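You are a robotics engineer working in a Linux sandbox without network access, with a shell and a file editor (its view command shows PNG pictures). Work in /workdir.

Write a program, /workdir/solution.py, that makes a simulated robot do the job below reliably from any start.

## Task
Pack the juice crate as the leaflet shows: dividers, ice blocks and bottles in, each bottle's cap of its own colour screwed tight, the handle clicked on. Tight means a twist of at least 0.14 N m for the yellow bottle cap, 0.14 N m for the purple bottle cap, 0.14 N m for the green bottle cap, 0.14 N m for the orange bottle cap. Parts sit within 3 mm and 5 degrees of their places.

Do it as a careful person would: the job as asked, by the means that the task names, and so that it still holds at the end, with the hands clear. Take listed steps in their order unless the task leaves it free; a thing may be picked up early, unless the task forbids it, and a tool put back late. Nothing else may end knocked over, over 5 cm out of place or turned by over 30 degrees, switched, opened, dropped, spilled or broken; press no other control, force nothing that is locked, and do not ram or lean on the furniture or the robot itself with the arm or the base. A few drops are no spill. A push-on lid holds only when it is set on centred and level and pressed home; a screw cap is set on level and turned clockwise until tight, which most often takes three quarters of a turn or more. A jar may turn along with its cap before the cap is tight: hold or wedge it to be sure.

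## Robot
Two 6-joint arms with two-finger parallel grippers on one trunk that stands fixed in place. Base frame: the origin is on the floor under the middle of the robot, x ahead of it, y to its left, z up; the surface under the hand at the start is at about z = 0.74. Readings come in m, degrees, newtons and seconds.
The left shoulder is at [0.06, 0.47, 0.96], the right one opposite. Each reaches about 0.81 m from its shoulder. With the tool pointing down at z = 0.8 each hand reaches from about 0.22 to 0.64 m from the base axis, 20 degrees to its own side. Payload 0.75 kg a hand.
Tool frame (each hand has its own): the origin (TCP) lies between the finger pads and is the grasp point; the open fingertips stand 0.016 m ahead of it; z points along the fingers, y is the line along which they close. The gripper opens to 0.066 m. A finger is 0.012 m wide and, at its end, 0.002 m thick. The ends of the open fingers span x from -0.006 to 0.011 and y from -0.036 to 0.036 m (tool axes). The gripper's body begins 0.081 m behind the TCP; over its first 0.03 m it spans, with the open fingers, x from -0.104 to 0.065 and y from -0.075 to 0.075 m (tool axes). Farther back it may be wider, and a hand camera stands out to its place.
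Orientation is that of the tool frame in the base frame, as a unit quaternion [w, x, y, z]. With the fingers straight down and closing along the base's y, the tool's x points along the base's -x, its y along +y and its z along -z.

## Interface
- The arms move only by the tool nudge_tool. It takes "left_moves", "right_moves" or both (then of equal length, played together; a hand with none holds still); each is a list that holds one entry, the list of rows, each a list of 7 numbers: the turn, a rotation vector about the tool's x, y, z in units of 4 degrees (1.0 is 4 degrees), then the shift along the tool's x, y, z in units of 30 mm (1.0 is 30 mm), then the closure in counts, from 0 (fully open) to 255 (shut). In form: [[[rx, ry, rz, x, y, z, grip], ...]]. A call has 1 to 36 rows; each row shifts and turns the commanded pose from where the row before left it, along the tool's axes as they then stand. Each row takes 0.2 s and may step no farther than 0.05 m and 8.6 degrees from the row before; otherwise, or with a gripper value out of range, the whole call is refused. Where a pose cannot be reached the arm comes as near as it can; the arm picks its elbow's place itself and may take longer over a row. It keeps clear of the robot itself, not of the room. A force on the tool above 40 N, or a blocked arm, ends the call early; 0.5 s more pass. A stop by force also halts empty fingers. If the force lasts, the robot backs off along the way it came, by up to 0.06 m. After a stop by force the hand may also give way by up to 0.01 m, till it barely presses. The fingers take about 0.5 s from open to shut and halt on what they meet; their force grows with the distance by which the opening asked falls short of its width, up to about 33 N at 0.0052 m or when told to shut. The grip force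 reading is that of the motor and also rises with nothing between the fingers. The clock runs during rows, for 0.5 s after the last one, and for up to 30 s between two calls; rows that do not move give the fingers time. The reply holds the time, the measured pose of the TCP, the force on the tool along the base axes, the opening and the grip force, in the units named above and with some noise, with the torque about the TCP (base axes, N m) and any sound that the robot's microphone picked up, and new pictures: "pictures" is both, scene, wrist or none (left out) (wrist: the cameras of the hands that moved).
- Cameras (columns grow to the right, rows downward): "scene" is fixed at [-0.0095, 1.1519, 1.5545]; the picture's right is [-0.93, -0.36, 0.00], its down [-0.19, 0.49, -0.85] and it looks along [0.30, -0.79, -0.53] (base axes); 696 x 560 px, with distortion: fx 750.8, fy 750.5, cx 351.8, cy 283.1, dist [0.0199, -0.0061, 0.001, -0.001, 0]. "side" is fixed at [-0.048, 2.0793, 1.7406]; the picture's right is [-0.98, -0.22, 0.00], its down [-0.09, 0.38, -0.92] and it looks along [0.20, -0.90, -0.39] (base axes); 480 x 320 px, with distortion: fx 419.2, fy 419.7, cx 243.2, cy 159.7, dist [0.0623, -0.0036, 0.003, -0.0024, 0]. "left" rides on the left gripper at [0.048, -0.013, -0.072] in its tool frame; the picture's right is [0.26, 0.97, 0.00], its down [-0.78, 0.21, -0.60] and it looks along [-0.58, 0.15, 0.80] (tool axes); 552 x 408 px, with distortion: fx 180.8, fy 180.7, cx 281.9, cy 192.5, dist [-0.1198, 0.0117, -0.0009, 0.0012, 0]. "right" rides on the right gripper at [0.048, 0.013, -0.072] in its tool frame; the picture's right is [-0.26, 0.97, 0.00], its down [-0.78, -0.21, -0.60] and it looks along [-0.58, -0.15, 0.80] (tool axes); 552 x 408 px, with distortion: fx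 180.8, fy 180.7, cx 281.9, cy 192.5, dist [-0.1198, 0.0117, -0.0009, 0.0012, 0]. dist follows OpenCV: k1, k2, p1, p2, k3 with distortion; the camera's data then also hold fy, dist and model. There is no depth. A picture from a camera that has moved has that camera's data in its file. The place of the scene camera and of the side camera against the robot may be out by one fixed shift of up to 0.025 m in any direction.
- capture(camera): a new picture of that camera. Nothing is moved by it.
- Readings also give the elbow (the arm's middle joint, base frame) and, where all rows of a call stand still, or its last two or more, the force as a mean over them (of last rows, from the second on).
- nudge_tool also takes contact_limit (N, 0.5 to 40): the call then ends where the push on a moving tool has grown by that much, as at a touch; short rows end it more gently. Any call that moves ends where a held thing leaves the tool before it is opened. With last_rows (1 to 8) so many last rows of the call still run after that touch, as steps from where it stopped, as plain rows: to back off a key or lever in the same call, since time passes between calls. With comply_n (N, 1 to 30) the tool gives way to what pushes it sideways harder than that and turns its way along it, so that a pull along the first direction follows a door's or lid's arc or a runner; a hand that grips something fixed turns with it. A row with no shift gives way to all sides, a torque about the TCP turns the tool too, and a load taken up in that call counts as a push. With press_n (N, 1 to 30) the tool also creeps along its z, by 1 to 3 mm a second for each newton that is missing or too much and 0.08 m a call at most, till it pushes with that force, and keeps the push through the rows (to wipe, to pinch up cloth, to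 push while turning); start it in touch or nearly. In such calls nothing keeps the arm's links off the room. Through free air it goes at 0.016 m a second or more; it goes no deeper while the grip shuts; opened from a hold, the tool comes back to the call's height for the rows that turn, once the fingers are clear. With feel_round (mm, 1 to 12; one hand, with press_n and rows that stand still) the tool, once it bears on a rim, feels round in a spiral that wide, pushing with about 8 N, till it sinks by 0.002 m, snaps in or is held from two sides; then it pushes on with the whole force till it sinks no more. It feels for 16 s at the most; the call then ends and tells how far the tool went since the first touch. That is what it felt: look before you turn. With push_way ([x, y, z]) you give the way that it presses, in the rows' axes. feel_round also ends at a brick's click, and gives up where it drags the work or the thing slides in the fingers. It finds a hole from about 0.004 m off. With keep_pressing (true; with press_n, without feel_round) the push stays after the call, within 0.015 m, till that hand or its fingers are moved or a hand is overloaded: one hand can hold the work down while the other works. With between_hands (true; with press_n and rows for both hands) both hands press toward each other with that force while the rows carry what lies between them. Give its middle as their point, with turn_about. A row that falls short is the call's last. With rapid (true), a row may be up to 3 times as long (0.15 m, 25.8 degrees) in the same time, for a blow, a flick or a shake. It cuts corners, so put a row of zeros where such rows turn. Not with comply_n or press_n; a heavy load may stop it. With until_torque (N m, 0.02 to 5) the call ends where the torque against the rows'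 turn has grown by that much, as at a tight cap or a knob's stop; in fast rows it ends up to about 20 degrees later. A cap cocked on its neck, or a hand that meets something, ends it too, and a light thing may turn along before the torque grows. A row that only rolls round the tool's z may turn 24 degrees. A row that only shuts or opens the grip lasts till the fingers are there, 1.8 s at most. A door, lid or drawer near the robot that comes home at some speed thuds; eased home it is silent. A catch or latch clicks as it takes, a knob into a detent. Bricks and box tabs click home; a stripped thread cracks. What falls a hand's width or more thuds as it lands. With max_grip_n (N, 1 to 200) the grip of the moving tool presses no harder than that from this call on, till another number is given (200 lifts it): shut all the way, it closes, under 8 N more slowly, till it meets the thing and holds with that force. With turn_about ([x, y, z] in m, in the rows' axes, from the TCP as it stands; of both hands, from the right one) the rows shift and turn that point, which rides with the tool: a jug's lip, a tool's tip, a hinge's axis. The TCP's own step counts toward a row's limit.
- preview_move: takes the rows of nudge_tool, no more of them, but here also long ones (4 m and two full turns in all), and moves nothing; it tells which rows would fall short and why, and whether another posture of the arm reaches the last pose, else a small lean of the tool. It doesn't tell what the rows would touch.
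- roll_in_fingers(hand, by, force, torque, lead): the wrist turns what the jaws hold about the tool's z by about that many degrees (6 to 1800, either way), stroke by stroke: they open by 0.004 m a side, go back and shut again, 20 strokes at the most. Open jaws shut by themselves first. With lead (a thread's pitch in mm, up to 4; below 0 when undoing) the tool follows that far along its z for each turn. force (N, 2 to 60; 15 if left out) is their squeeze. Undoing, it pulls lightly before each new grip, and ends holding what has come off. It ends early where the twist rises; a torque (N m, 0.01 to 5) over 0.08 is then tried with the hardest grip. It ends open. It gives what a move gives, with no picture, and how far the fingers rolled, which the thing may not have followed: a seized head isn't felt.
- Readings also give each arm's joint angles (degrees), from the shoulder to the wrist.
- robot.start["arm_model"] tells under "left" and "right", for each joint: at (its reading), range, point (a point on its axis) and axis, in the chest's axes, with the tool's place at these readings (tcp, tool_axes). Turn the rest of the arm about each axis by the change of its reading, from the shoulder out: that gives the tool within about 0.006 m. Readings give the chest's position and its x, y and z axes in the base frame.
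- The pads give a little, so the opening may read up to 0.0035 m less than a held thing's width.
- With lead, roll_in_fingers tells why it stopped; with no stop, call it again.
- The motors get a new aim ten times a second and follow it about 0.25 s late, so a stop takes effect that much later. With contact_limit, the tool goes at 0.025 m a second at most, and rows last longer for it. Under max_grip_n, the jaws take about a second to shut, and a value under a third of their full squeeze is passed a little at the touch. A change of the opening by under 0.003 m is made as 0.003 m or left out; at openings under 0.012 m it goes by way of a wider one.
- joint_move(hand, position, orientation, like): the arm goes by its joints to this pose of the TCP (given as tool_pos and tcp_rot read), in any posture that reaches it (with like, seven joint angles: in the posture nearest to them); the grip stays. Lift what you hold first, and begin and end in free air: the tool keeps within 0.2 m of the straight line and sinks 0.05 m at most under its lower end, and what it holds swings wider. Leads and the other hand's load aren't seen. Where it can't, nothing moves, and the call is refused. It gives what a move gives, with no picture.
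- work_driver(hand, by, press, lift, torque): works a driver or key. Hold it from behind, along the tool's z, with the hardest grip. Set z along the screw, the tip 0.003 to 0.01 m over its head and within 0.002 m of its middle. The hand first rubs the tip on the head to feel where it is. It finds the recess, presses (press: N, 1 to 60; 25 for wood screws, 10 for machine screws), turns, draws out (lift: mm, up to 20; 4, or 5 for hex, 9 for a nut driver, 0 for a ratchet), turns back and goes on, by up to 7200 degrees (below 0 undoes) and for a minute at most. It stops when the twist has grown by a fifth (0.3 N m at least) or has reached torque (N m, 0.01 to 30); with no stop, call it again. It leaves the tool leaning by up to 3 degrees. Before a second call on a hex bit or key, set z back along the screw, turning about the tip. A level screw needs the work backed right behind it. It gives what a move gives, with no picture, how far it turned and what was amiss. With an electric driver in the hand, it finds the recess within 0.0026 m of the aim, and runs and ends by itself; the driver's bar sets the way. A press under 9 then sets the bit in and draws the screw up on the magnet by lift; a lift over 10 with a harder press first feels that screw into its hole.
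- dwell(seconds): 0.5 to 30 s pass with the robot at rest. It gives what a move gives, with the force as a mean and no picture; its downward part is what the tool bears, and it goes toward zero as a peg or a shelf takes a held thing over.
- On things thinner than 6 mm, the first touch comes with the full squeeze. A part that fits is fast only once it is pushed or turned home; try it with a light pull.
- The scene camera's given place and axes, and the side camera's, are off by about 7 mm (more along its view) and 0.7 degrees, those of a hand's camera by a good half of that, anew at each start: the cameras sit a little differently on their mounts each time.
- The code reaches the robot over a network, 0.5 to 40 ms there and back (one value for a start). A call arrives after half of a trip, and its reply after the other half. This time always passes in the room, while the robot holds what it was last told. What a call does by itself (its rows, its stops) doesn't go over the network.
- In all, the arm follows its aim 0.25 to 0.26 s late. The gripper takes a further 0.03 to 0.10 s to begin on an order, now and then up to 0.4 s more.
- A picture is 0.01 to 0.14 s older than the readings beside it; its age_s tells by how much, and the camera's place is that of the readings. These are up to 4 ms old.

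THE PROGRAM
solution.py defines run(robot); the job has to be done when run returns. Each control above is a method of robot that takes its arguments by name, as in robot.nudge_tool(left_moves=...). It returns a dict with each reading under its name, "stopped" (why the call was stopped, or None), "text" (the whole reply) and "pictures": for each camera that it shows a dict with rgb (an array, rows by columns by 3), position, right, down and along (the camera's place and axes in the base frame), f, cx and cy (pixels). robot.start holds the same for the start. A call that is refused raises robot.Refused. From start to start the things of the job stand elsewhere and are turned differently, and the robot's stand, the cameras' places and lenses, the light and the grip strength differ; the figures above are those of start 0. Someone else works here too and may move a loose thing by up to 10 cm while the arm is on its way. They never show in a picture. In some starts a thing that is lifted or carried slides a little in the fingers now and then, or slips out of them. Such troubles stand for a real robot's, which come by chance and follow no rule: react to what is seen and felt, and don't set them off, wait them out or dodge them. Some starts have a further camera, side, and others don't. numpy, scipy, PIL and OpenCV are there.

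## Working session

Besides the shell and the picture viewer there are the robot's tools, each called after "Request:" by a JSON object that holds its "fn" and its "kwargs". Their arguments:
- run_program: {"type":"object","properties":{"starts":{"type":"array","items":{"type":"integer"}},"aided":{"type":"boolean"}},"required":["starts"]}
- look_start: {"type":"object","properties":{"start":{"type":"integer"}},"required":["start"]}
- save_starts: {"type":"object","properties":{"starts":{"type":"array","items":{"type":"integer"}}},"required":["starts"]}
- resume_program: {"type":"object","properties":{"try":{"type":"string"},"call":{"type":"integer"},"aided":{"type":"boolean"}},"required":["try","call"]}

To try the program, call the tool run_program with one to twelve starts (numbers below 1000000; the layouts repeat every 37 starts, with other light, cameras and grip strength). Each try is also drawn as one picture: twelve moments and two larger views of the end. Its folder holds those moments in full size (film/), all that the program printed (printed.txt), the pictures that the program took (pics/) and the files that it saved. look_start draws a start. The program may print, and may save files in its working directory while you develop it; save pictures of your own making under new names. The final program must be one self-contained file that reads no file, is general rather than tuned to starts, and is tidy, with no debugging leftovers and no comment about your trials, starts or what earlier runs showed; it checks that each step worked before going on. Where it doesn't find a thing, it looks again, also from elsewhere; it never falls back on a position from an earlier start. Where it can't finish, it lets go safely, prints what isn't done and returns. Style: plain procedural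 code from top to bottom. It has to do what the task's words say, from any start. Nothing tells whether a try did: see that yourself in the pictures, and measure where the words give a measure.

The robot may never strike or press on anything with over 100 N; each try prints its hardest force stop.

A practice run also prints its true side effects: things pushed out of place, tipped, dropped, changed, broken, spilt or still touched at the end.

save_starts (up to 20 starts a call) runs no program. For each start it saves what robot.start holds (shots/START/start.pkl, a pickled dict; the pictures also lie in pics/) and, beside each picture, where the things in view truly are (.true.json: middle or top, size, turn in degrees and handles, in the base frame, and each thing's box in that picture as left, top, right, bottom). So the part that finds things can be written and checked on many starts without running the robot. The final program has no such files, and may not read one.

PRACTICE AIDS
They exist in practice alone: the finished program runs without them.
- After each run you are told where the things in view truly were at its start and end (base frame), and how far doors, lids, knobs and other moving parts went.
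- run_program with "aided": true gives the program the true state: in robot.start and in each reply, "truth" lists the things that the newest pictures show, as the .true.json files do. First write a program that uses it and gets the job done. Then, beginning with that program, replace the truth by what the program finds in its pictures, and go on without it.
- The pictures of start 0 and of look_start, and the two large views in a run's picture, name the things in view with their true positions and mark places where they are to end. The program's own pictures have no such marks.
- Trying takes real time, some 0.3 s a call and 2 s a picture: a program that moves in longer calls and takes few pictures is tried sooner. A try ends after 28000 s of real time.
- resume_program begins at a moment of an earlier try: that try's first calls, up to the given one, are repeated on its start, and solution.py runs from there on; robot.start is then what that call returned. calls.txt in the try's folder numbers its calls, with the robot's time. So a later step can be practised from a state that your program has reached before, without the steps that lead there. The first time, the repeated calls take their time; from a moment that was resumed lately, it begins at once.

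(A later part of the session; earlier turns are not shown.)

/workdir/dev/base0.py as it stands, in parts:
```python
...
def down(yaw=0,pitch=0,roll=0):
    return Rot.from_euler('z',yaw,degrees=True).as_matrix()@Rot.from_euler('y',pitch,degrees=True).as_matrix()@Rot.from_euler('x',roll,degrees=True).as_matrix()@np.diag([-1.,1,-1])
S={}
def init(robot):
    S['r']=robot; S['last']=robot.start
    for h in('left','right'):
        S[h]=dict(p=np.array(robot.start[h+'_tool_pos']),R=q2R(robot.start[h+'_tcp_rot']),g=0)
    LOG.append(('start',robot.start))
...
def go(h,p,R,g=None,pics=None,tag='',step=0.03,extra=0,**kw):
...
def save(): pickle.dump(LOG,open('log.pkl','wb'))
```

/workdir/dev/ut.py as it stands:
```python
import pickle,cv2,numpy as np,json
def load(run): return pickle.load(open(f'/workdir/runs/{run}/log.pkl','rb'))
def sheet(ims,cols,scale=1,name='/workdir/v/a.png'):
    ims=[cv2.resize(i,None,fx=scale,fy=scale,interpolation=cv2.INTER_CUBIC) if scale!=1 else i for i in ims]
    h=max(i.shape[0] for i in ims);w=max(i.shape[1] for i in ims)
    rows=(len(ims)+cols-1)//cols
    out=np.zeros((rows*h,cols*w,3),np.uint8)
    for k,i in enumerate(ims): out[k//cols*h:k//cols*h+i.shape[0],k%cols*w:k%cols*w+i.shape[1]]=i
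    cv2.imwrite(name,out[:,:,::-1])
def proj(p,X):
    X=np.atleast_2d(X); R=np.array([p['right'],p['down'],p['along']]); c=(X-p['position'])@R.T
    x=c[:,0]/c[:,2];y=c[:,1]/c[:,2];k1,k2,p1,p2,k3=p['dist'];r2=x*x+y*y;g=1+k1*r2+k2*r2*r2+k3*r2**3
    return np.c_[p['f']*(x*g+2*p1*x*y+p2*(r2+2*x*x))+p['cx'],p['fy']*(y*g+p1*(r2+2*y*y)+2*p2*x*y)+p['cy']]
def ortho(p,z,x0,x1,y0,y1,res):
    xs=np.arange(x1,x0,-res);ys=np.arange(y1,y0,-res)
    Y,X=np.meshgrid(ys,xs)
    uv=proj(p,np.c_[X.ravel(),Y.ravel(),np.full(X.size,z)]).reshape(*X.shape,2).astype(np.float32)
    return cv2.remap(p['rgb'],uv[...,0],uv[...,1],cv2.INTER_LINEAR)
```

View /workdir/v/a.png

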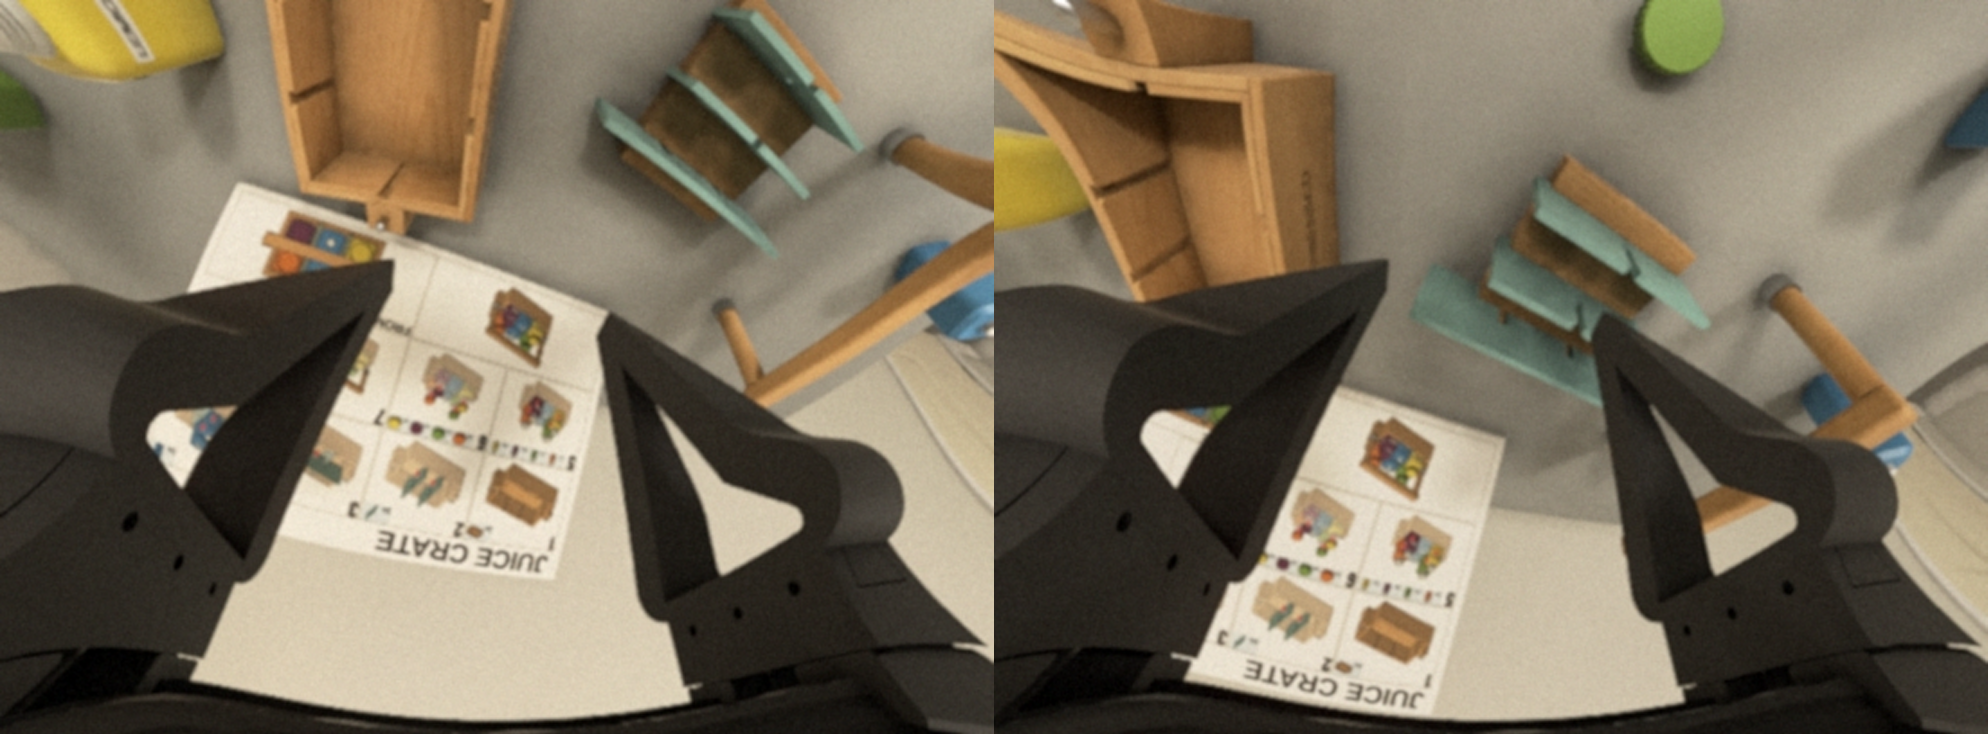

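View /workdir/v/b.png

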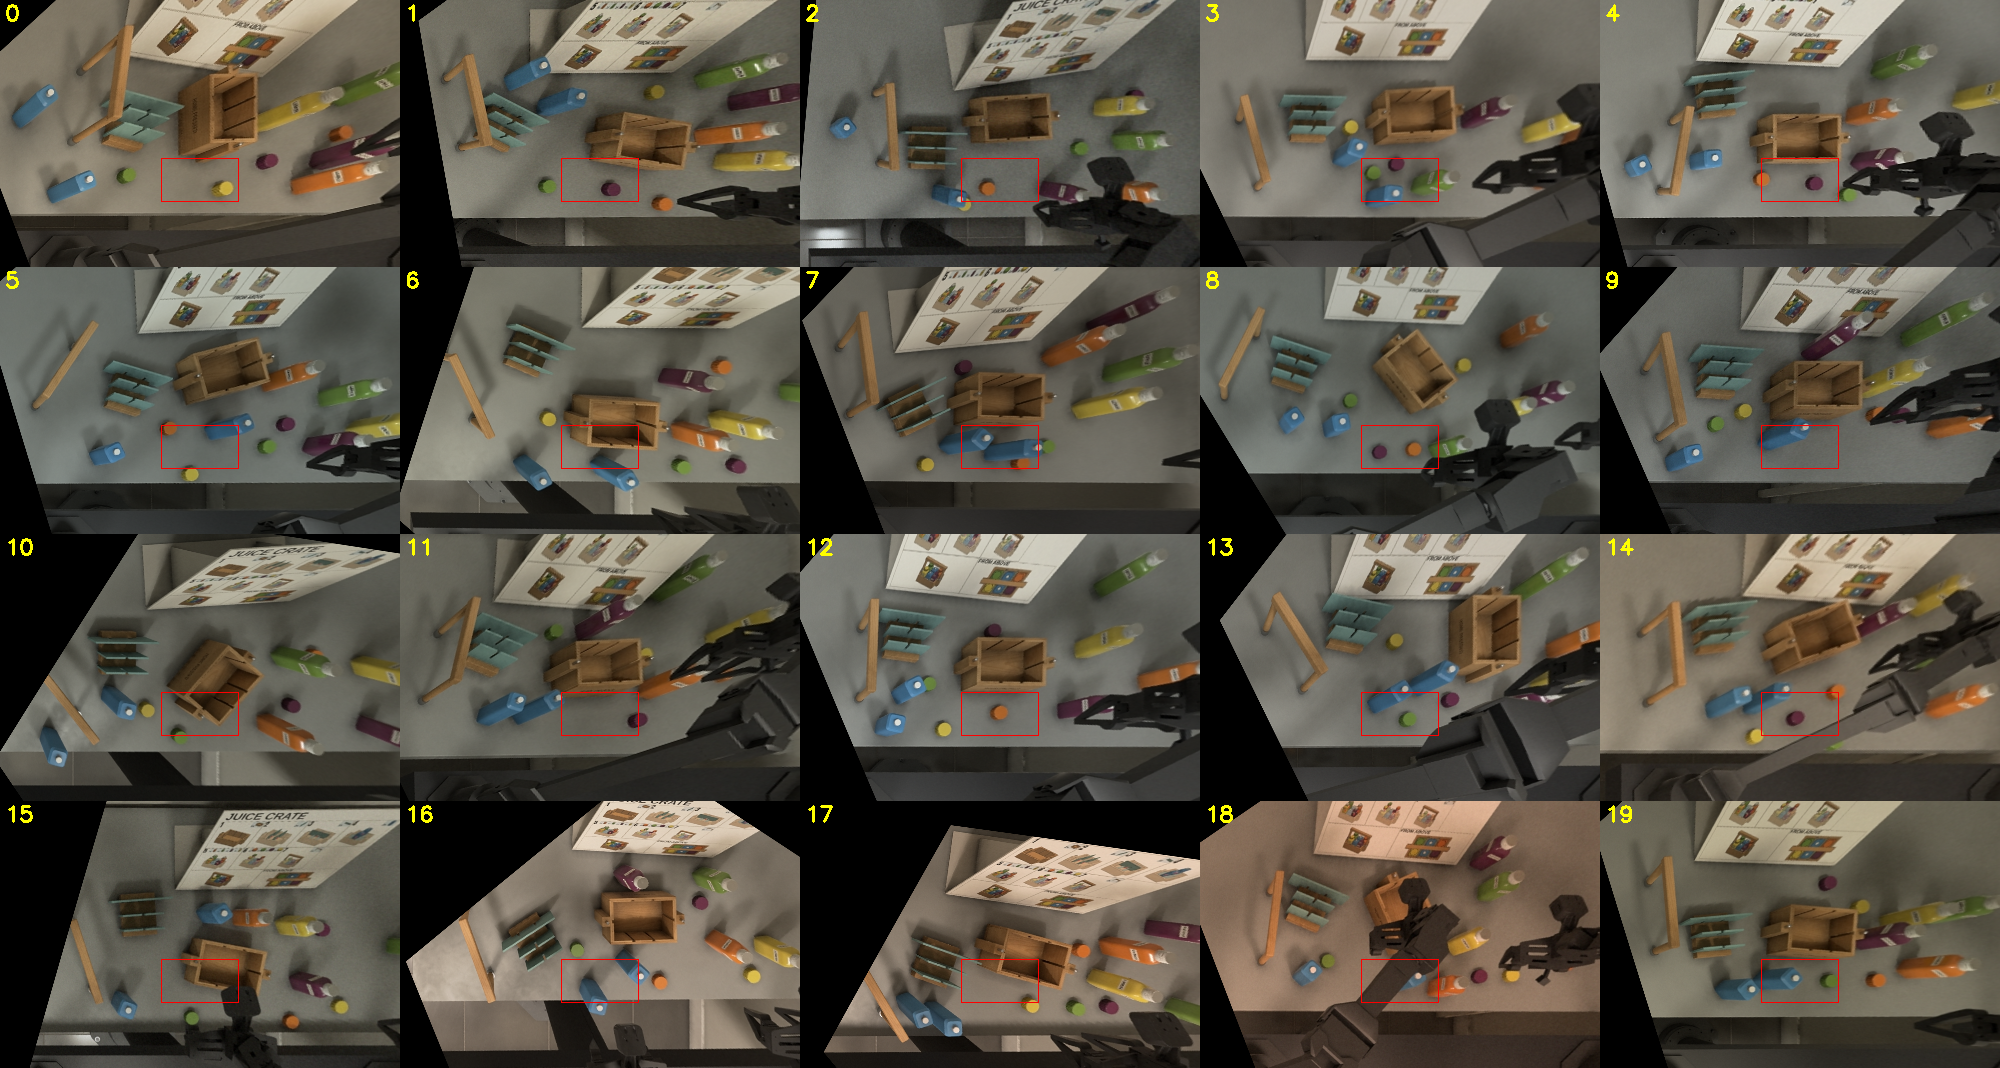

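```bash
cd /workdir; cat dev/base0.py > solution.py; cat >> solution.py <<'EOF'
def look(h,target,yaw,dist,pitch=0,tag=''):
    R=down(yaw,pitch)
    cam=np.array([0.048,-0.013 if h=='left' else 0.013,-0.072])
    d=np.array([-0.3,0,0.95])
    p=np.array(target)-R@(cam+d*dist)
    sh=np.array([0.06,0.47 if h=='left' else -0.47,0.96])
    if np.linalg.norm(p-0.2*R[:,2]-sh)>0.595: print('skip',tag); return
    go(h,p,R,pics='wrist',tag=tag)
def run(robot):
    init(robot)
    L=S['left']
    go('left',[0.36,0.1,0.92],down(0),tag='a')
    for i in range(2): go('left',L['p'],L['R'],tag='zero')
    for ax in range(3):
        e=np.eye(3)[ax]*0.001
        for i in range(6): go('left',L['p']+e,L['R'],tag='+%d'%ax)
        for i in range(6): go('left',L['p']-e,L['R'],tag='-%d'%ax)
    go('left',[0.36,0.2,1.0],down(0),tag='a')
    for yaw in (0,-45,-90,-135,45,90):
        look('left',[0.56,0.184,0.78],yaw,0.19,tag='rack')
    for yaw in (0,-30,-70):
        look('left',[0.56,0.184,0.78],yaw,0.16,-30,tag='rack')
    go('left',L['p']+[0,0,0.1],L['R'],tag='a')
    for yaw,pitch in ((0,0),(-60,0),(-90,0),(-90,-25),(-120,-25),(30,0)):
        look('left',[0.437,0.351,0.85],yaw,0.2,pitch,tag='handle')
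    for yaw,pitch in ((0,0),(-60,0),(-90,0),(-140,0)):
        look('left',[0.302,0.235,0.83],yaw,0.15,pitch,tag='ice')
    go('left',[0.3,0.4,1.0],down(0),tag='park')
    go('right',[0.36,-0.15,1.0],down(0),tag='a')
    for yaw in (0,45,90,135,-45):
        for dist in (0.2,0.15):
            look('right',[0.41,-0.062,0.795],yaw,dist,tag='crate')
    for yaw in (30,60,90):
        look('right',[0.41,-0.062,0.795],yaw,0.18,-25,tag='crate')
    go('right',[0.36,-0.2,1.0],down(0),tag='a')
    for yaw,pitch in ((0,0),(50,0),(100,0),(-50,0),(0,-30)):
        look('right',[0.361,-0.303,0.84],yaw,0.15,pitch,tag='bottle')
    for yaw,pitch in ((0,0),(0,-30)):
        look('right',[0.529,-0.26,0.84],yaw,0.15,pitch,tag='bottle')
    go('right',[0.285,-0.425,0.95],down(0),tag='a')
    for dist in (0.15,0.11):
        look('right',[0.285,-0.425,0.757],0,dist,0,tag='cap')
    go('right',[0.285,-0.425,0.95],down(0),tag='a')
    go('right',[0.55,-0.2,0.95],down(20,-30),tag='a')
    go('right',[0.60,-0.10,0.93],down(30,-50),pics='wrist',tag='leaf')
    go('right',[0.62,-0.15,0.90],down(30,-40),pics='wrist',tag='leaf')
    for g in (60,120,180,220,255):
        go('right',[0.55,-0.2,0.95],down(20,-30),g=g,extra=4,pics='wrist',tag='fing')
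    save()
EOF
```

```text
(no output)
```

Request:
{"fn": "run_program", "kwargs": {"starts": [15], "aided": true}}

```text
start 15: the program ran to its end; ended at 142 s after 93 calls; force stops 0; side effects: none; picture: runs/003_start15/film.png
truly, at the start (base frame, m): juice crate middle [0.41, -0.062, 0.78], turned -101.0 degrees; short divider middle [0.518, 0.181, 0.775], turned -86.0 degrees; short divider middle [0.56, 0.184, 0.775], turned -86.0 degrees; long divider middle [0.602, 0.187, 0.775], turned -86.0 degrees; ice block middle [0.565, -0.023, 0.792], turned -146.0 degrees; ice block middle [0.302, 0.235, 0.792], turned 70.0 degrees; lemon juice bottle middle [0.529, -0.26, 0.8], turned 24.0 degrees; beetroot juice bottle middle [0.361, -0.303, 0.8], turned -68.0 degrees; apple juice bottle middle [0.467, -0.596, 0.8], turned 175.0 degrees; carrot juice bottle middle [0.552, -0.127, 0.8], turned 4.0 degrees; yellow bottle cap middle [0.285, -0.425, 0.748], turned -3.0 degrees; purple bottle cap middle [0.516, -0.369, 0.748], turned -91.0 degrees; green bottle cap middle [0.251, 0.021, 0.748], turned 37.0 degrees; orange bottle cap middle [0.24, -0.278, 0.748], turned -131.0 degrees; carrying handle middle [0.437, 0.351, 0.804], turned 18.0 degrees; divider rack middle [0.56, 0.184, 0.751], turned -86.0 degrees
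truly, at the end (base frame, m): juice crate middle [0.383, 0.03, 0.78], turned -101.0 degrees; short divider middle [0.518, 0.181, 0.775], turned -86.0 degrees; short divider middle [0.56, 0.184, 0.775], turned -86.0 degrees; long divider middle [0.602, 0.187, 0.775], turned -86.0 degrees; ice block middle [0.565, -0.023, 0.792], turned -146.0 degrees; ice block middle [0.302, 0.235, 0.792], turned 70.0 degrees; lemon juice bottle middle [0.529, -0.26, 0.8], turned 24.0 degrees; beetroot juice bottle middle [0.361, -0.303, 0.8], turned -68.0 degrees; apple juice bottle middle [0.467, -0.596, 0.8], turned 175.0 degrees; carrot juice bottle middle [0.552, -0.127, 0.8], turned 4.0 degrees; yellow bottle cap middle [0.285, -0.425, 0.748], turned -3.0 degrees; purple bottle cap middle [0.516, -0.369, 0.748], turned -91.0 degrees; green bottle cap middle [0.251, 0.021, 0.748], turned 37.0 degrees; orange bottle cap middle [0.24, -0.278, 0.748], turned -131.0 degrees; carrying handle middle [0.437, 0.351, 0.804], turned 18.0 degrees; juice crate leaflet middle [0.734, -0.138, 0.873], turned -89.0 degrees
 0.3   0.35] F [1.8, 1.1, -1.2] T [-0.04, 0.07, 0.0] w 0.066 stop None wall 2.9
bottle right t 117.3 cmd [ 0.3283 -0.316   0.9026] err mm [ 1.5  0.2 -1.1] deg [ 0.04  0.09 -0.58] F [2.4, 0.8, 0.4] T [-0.06, 0.03, -0.03] w 0.066 stop None wall 2.1
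bottle right t 119.2 cmd [ 0.532  -0.273   0.9105] err mm [-3.8 -0.8  0.3] deg [ 0.    0.23 -0.34] F [-2.5, -2.1, 0.7] T [0.01, -0.02, 0.01] w 0.066 stop None wall 1.9
bottle right t 120.7 cmd [ 0.4963 -0.273   0.9026] err mm [ 0.4  0.  -6. ] deg [-0.19  1.18 -0.17] F [2.5, 1.2, -0.8] T [0.01, 0.05, -0.05] w 0.066 stop None wall 1.1
a right t 123.1 cmd [ 0.285 -0.425  0.95 ] err mm [ 3.3  1.5 -0.2] deg [ 0.34 -0.11 -0.11] F [1.2, 1.1, 0.1] T [-0.02, -0.07, 0.03] w 0.066 stop None wall 1.0
cap right t 124.6 cmd [ 0.288  -0.438   0.8275] err mm [3.4 3.2 3. ] deg [ 0.46 -0.46  0.11] F [1.0, -0.1, 0.8] T [-0.04, 0.05, 0.01] w 0.066 stop None wall 1.6
cap right t 125.5 cmd [ 0.3    -0.438   0.7895] err mm [-2.7  3.5  1. ] deg [0.46 0.34 0.11] F [-1.8, -0.9, 0.8] T [-0.03, 0.08, 0.06] w 0.066 stop None wall 1.0
a right t 127.3 cmd [ 0.285 -0.425  0.95 ] err mm [-2.2 -0.2 -4.2] deg [ 0.34  0.8  -0.23] F [0.2, 0.7, -0.7] T [0.06, -0.05, -0.01] w 0.066 stop None wall 0.8
a right t 130.2 cmd [ 0.55 -0.2   0.95] err mm [-3.2 -2.9 -0.7] deg [ 0.06  0.61 -0.17] F [-3.1, -1.3, -0.1] T [0.02, 0.08, 0.02] w 0.066 stop None wall 1.4
leaf right t 131.5 cmd [ 0.6  -0.1   0.93] err mm [-2.  -2.3 -2.8] deg [-0.24  1.05 -0.2 ] F [-2.1, -2.2, -0.1] T [-0.02, 0.08, -0.03] w 0.066 stop None wall 1.5
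leaf right t 132.7 cmd [ 0.62 -0.15  0.9 ] err mm [-0.3 -1.8 -0.4] deg [ 0.26  0.39 -0.15] F [-3.3, -2.4, 0.6] T [0.03, -0.05, -0.01] w 0.066 stop None wall 1.0
fing right t 134.8 cmd [ 0.55 -0.2   0.95] err mm [  1.8   0.  -10. ] deg [-0.17  0.83 -0.34] F [2.7, 2.3, -1.6] T [0.02, -0.06, 0.05] w 0.0499 stop None wall 2.0
fing right t 136.5 cmd [ 0.55 -0.2   0.95] err mm [  1.3   0.  -10. ] deg [-0.35  0.88 -0.13] F [3.2, 1.9, -1.0] T [0.01, 0.0, 0.0] w 0.0349 stop None wall 1.4
fing right t 138.3 cmd [ 0.55 -0.2   0.95] err mm [ 1.2 -0.1 -9.5] deg [-0.35  0.88 -0.13] F [2.3, 1.6, -0.5] T [0.08, 0.0, -0.02] w 0.0191 stop None wall 1.2
fing right t 139.8 cmd [ 0.55 -0.2   0.95] err mm [ 1.1 -0.2 -9.2] deg [-0.35  0.88 -0.13] F [2.1, 1.2, -1.0] T [0.03, -0.03, 0.02] w 0.01 stop None wall 1.5
fing right t 141.6 cmd [ 0.55 -0.2   0.95] err mm [ 1.  -0.2 -9.1] deg [-0.33  0.91 -0.26] F [2.7, 0.5, 0.1] T [-0.01, 0.04, 0.01] w 0.0 stop None wall 1.4
```

```bash
cd /workdir; head -42 runs/003_start15/printed.txt | cut -c1-150 | sed 's/ T .*//'; cd dev; python3 -c "
from ut import *
L=load('003_start15')
for t,r in L:
    if t=='crate': print([x['centre'] for x in r['truth'] if 'crate' in x['name']])
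ims=[r['pictures'][r['hand']]['rgb'] for t,r in L if t in('crate',)]
print(len(ims)); sheet(ims[:12],4,0.9)
"
```

```text
a left t 1.6 cmd [0.36 0.1  0.92] err mm [ 0.  -2.5  6.2] deg [-0.34 -0.34 -0.23] F [0.2, -0.2, 0.3]
zero left t 2.3 cmd [0.36 0.1  0.92] err mm [ 0.2 -2.5  5.9] deg [-0.34 -0.34 -0.23] F [0.5, 0.0, 0.7]
zero left t 3.0 cmd [0.36 0.1  0.92] err mm [ 0.2 -2.4  5.7] deg [-0.34 -0.34 -0.23] F [0.1, 0.1, 0.8]
+0 left t 3.8 cmd [0.361 0.1   0.92 ] err mm [-0.6 -1.9  3.9] deg [-0.23 -0.34 -0.23] F [0.0, 1.1, -0.5]
+0 left t 4.5 cmd [0.362 0.1   0.92 ] err mm [-0.8 -1.4  3.9] deg [-0.11 -0.34 -0.23] F [-0.8, 0.4, 0.7]
+0 left t 5.2 cmd [0.363 0.1   0.92 ] err mm [-0.4 -0.4  3. ] deg [-0.11 -0.23 -0.23] F [-0.8, 1.3, 0.6]
+0 left t 5.9 cmd [0.364 0.1   0.92 ] err mm [-1.2 -0.1  2. ] deg [ 0.   -0.23 -0.23] F [-1.9, 2.9, -0.8]
+0 left t 6.8 cmd [0.365 0.1   0.92 ] err mm [-1.3 -0.3  1.7] deg [ 0.11 -0.11 -0.23] F [-1.8, 3.3, -1.0]
+0 left t 7.5 cmd [0.366 0.1   0.92 ] err mm [-2.  -0.1  1.5] deg [ 0.11 -0.11 -0.23] F [-1.7, 3.2, -0.2]
-0 left t 8.2 cmd [0.365 0.1   0.92 ] err mm [-0.9 -0.2  1.6] deg [ 0.11 -0.11 -0.23] F [-2.2, 2.0, -1.3]
-0 left t 8.9 cmd [0.364 0.1   0.92 ] err mm [ 0.1 -0.2  1.6] deg [ 0.11 -0.11 -0.23] F [-0.2, -0.3, -0.5]
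-0 left t 9.7 cmd [0.363 0.1   0.92 ] err mm [ 1.2 -0.3  1.5] deg [ 0.11 -0.11 -0.23] F [1.7, -0.8, 0.7]
-0 left t 10.4 cmd [0.362 0.1   0.92 ] err mm [ 2.2 -0.2  0.8] deg [ 0.11 -0.11 -0.23] F [0.9, -0.9, 0.5]
-0 left t 11.1 cmd [0.361 0.1   0.92 ] err mm [ 2.8 -0.4  0.7] deg [ 0.11 -0.11 -0.23] F [1.1, -1.4, 1.3]
-0 left t 11.9 cmd [0.36 0.1  0.92] err mm [ 2.5 -0.8  0.2] deg [ 0.11  0.   -0.23] F [1.8, -2.5, 0.4]
+1 left t 12.6 cmd [0.36  0.101 0.92 ] err mm [ 1.8 -0.8 -1.1] deg [ 0.34  0.11 -0.23] F [2.8, -2.1, 0.7]
+1 left t 13.3 cmd [0.36  0.102 0.92 ] err mm [ 1.1 -1.1 -2.5] deg [ 0.46  0.23 -0.23] F [2.3, -2.1, 1.2]
+1 left t 14.0 cmd [0.36  0.103 0.92 ] err mm [ 1.  -2.  -2.7] deg [ 0.46  0.23 -0.23] F [2.4, -2.8, 0.6]
+1 left t 14.8 cmd [0.36  0.104 0.92 ] err mm [ 0.  -2.  -4.6] deg [ 0.57  0.46 -0.23] F [3.4, -3.8, -0.6]
+1 left t 15.5 cmd [0.36  0.105 0.92 ] err mm [-0.2 -2.1 -5.6] deg [ 0.69  0.46 -0.23] F [2.6, -3.8, -1.0]
+1 left t 16.2 cmd [0.36  0.106 0.92 ] err mm [-0.6 -2.3 -6.4] deg [ 0.8   0.46 -0.23] F [1.7, -3.5, -0.2]
-1 left t 16.9 cmd [0.36  0.105 0.92 ] err mm [-0.1 -0.9 -6.4] deg [ 0.8   0.46 -0.23] F [2.4, -4.0, 0.2]
-1 left t 17.7 cmd [0.36  0.104 0.92 ] err mm [-0.1  0.1 -6.3] deg [ 0.8   0.46 -0.23] F [0.9, -1.6, -0.2]
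-1 left t 18.4 cmd [0.36  0.103 0.92 ] err mm [-0.1  1.1 -6.2] deg [ 0.69  0.46 -0.23] F [0.4, -1.3, -0.5]
-1 left t 19.1 cmd [0.36  0.102 0.92 ] err mm [-0.1  2.1 -6.1] deg [ 0.69  0.46 -0.23] F [-0.3, 0.4, -1.4]
-1 left t 19.8 cmd [0.36  0.101 0.92 ] err mm [-0.6  2.9 -5.8] deg [ 0.69  0.46 -0.11] F [-1.0, 1.7, -1.3]
-1 left t 20.6 cmd [0.36 0.1  0.92] err mm [ 0.3  3.  -4. ] deg [ 0.57  0.46 -0.23] F [-0.2, 2.3, -1.7]
+2 left t 21.3 cmd [0.36  0.1   0.921] err mm [ 0.2  2.  -3.9] deg [ 0.46  0.34 -0.11] F [-1.7, 1.9, -1.6]
+2 left t 22.0 cmd [0.36  0.1   0.922] err mm [ 0.   2.2 -4.4] deg [ 0.57  0.46 -0.11] F [-0.4, 2.3, -1.5]
+2 left t 22.8 cmd [0.36  0.1   0.923] err mm [ 0.   2.2 -5.3] deg [ 0.57  0.46 -0.11] F [-1.2, 1.7, -0.9]
+2 left t 23.5 cmd [0.36  0.1   0.924] err mm [-0.2  2.4 -5.8] deg [ 0.69  0.46 -0.11] F [-0.5, 1.6, -2.1]
+2 left t 24.3 cmd [0.36  0.1   0.925] err mm [-0.6  2.7 -6.1] deg [ 0.8   0.57 -0.11] F [-1.0, 0.7, -2.3]
+2 left t 25.0 cmd [0.36  0.1   0.926] err mm [ 0.   2.2 -5.9] deg [ 0.69  0.46 -0.11] F [-1.5, 1.4, -1.2]
-2 left t 25.8 cmd [0.36  0.1   0.925] err mm [ 0.   2.1 -4.7] deg [ 0.69  0.46 -0.23] F [-0.9, 0.8, -0.8]
-2 left t 26.5 cmd [0.36  0.1   0.924] err mm [ 0.   2.  -3.5] deg [ 0.69  0.46 -0.23] F [0.0, -0.6, -0.3]
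-2 left t 27.2 cmd [0.36  0.1   0.923] err mm [ 0.2  1.7 -2.4] deg [ 0.57  0.46 -0.23] F [0.0, -0.5, -0.4]
-2 left t 27.9 cmd [0.36  0.1   0.922] err mm [ 0.6  1.3 -1.3] deg [ 0.46  0.34 -0.23] F [0.2, 0.1, 0.6]
-2 left t 28.7 cmd [0.36  0.1   0.921] err mm [ 1.2  0.5 -0.4] deg [ 0.23  0.11 -0.23] F [0.7, -0.3, 0.1]
-2 left t 29.4 cmd [0.36 0.1  0.92] err mm [1.3 0.2 0.5] deg [ 0.23  0.11 -0.23] F [0.2, -0.5, 0.9]
a left t 30.9 cmd [0.36 0.2  1.  ] err mm [ 2.5 -2.5 -4.6] deg [0.11 0.23 0.  ] F [3.0, -2.2, 0.4]
rack left t 33.1 cmd [0.551  0.197  0.8885] err mm [-0.9 -0.5  0.5] deg [-0.11  0.34  0.  ] F [-4.7, 1.9, -0.2]
rack left t 35.0 cmd [0.5628 0.1996 0.8885] err mm [-1.9 -3.1  0.3] deg [-0.19  0.45 -0.18] F [-2.5, 1.1, 0.7]
[[0.41, -0.062, 0.78], [0.734, -0.138, 0.873]]
[[0.408, -0.055, 0.78], [0.734, -0.138, 0.873]]
[[0.383, 0.03, 0.78], [0.734, -0.138, 0.873]]
[[0.383, 0.03, 0.78], [0.734, -0.138, 0.873]]
[[0.383, 0.03, 0.78], [0.734, -0.138, 0.873]]
[[0.383, 0.03, 0.78]]
[[0.383, 0.03, 0.78], [0.734, -0.138, 0.873]]
[[0.383, 0.03, 0.78]]
[[0.383, 0.03, 0.78]]
[[0.383, 0.03, 0.78]]
[[0.383, 0.03, 0.78], [0.734, -0.138, 0.873]]
[[0.383, 0.03, 0.78], [0.734, -0.138, 0.873]]
[[0.383, 0.03, 0.78], [0.734, -0.138, 0.873]]
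13
```

View /workdir/v/a.png

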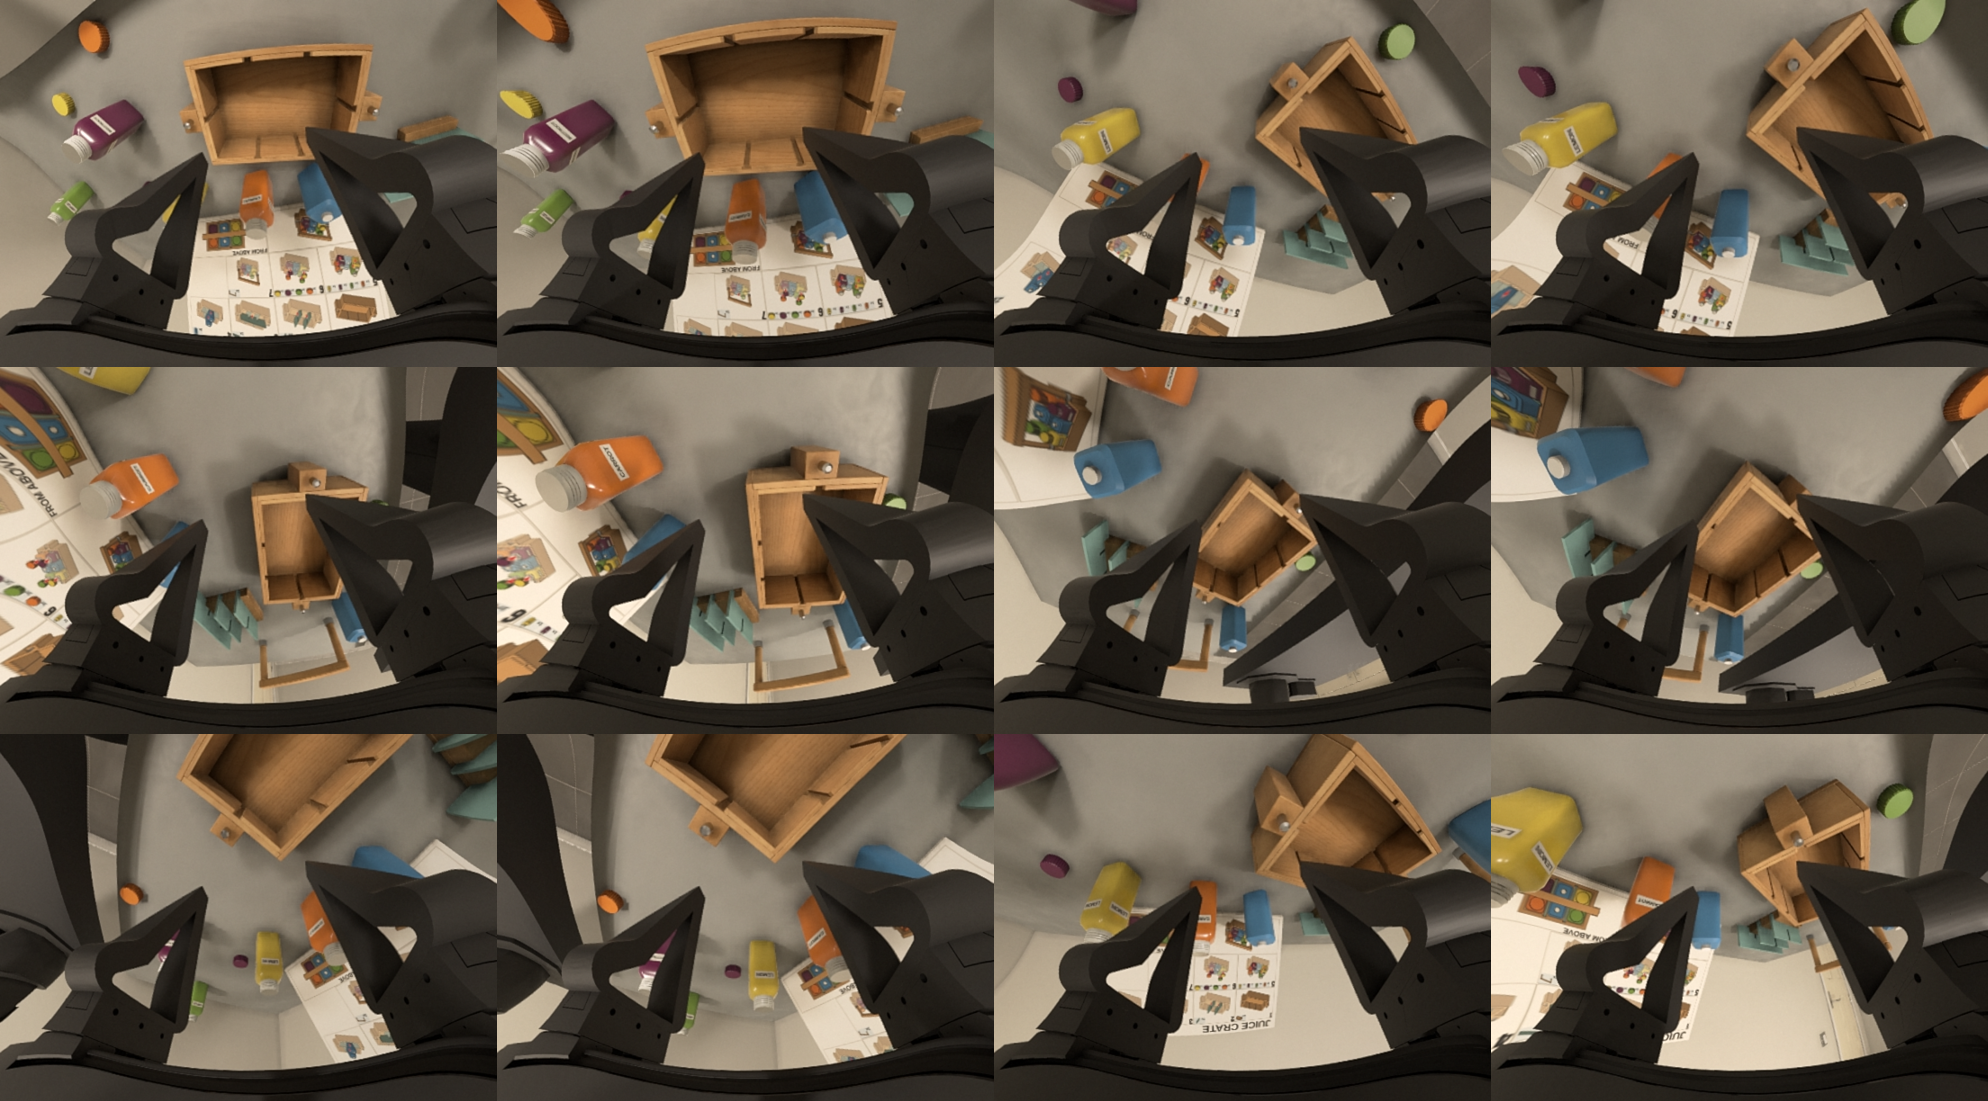

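```bash
cd /workdir/dev; python3 -c "
from ut import *
L=load('003_start15')
g=lambda tag:[r['pictures'][r['hand']]['rgb'] for t,r in L if t==tag]
print([(t,len(g(t))) for t in ('rack','handle','ice','bottle','cap','leaf','fing')])
c=g('crate')
sheet([c[1][0:220,150:470],c[5][60:290,230:480]],2,3.1)
sheet([i[:300,60:480] for i in g('rack')[:2]+g('rack')[-2:]+g('handle')[:4]+g('ice')[:1]+g('bottle')[:2]+g('cap')[1:]],4,1.2,'/workdir/v/b.png')
sheet([i[::-1,::-1] for i in g('leaf')]+g('fing')[-1:],3,1.2,'/workdir/v/c.png')
"
```

```text
[('rack', 7), ('handle', 6), ('ice', 4), ('bottle', 7), ('cap', 2), ('leaf', 2), ('fing', 5)]
```

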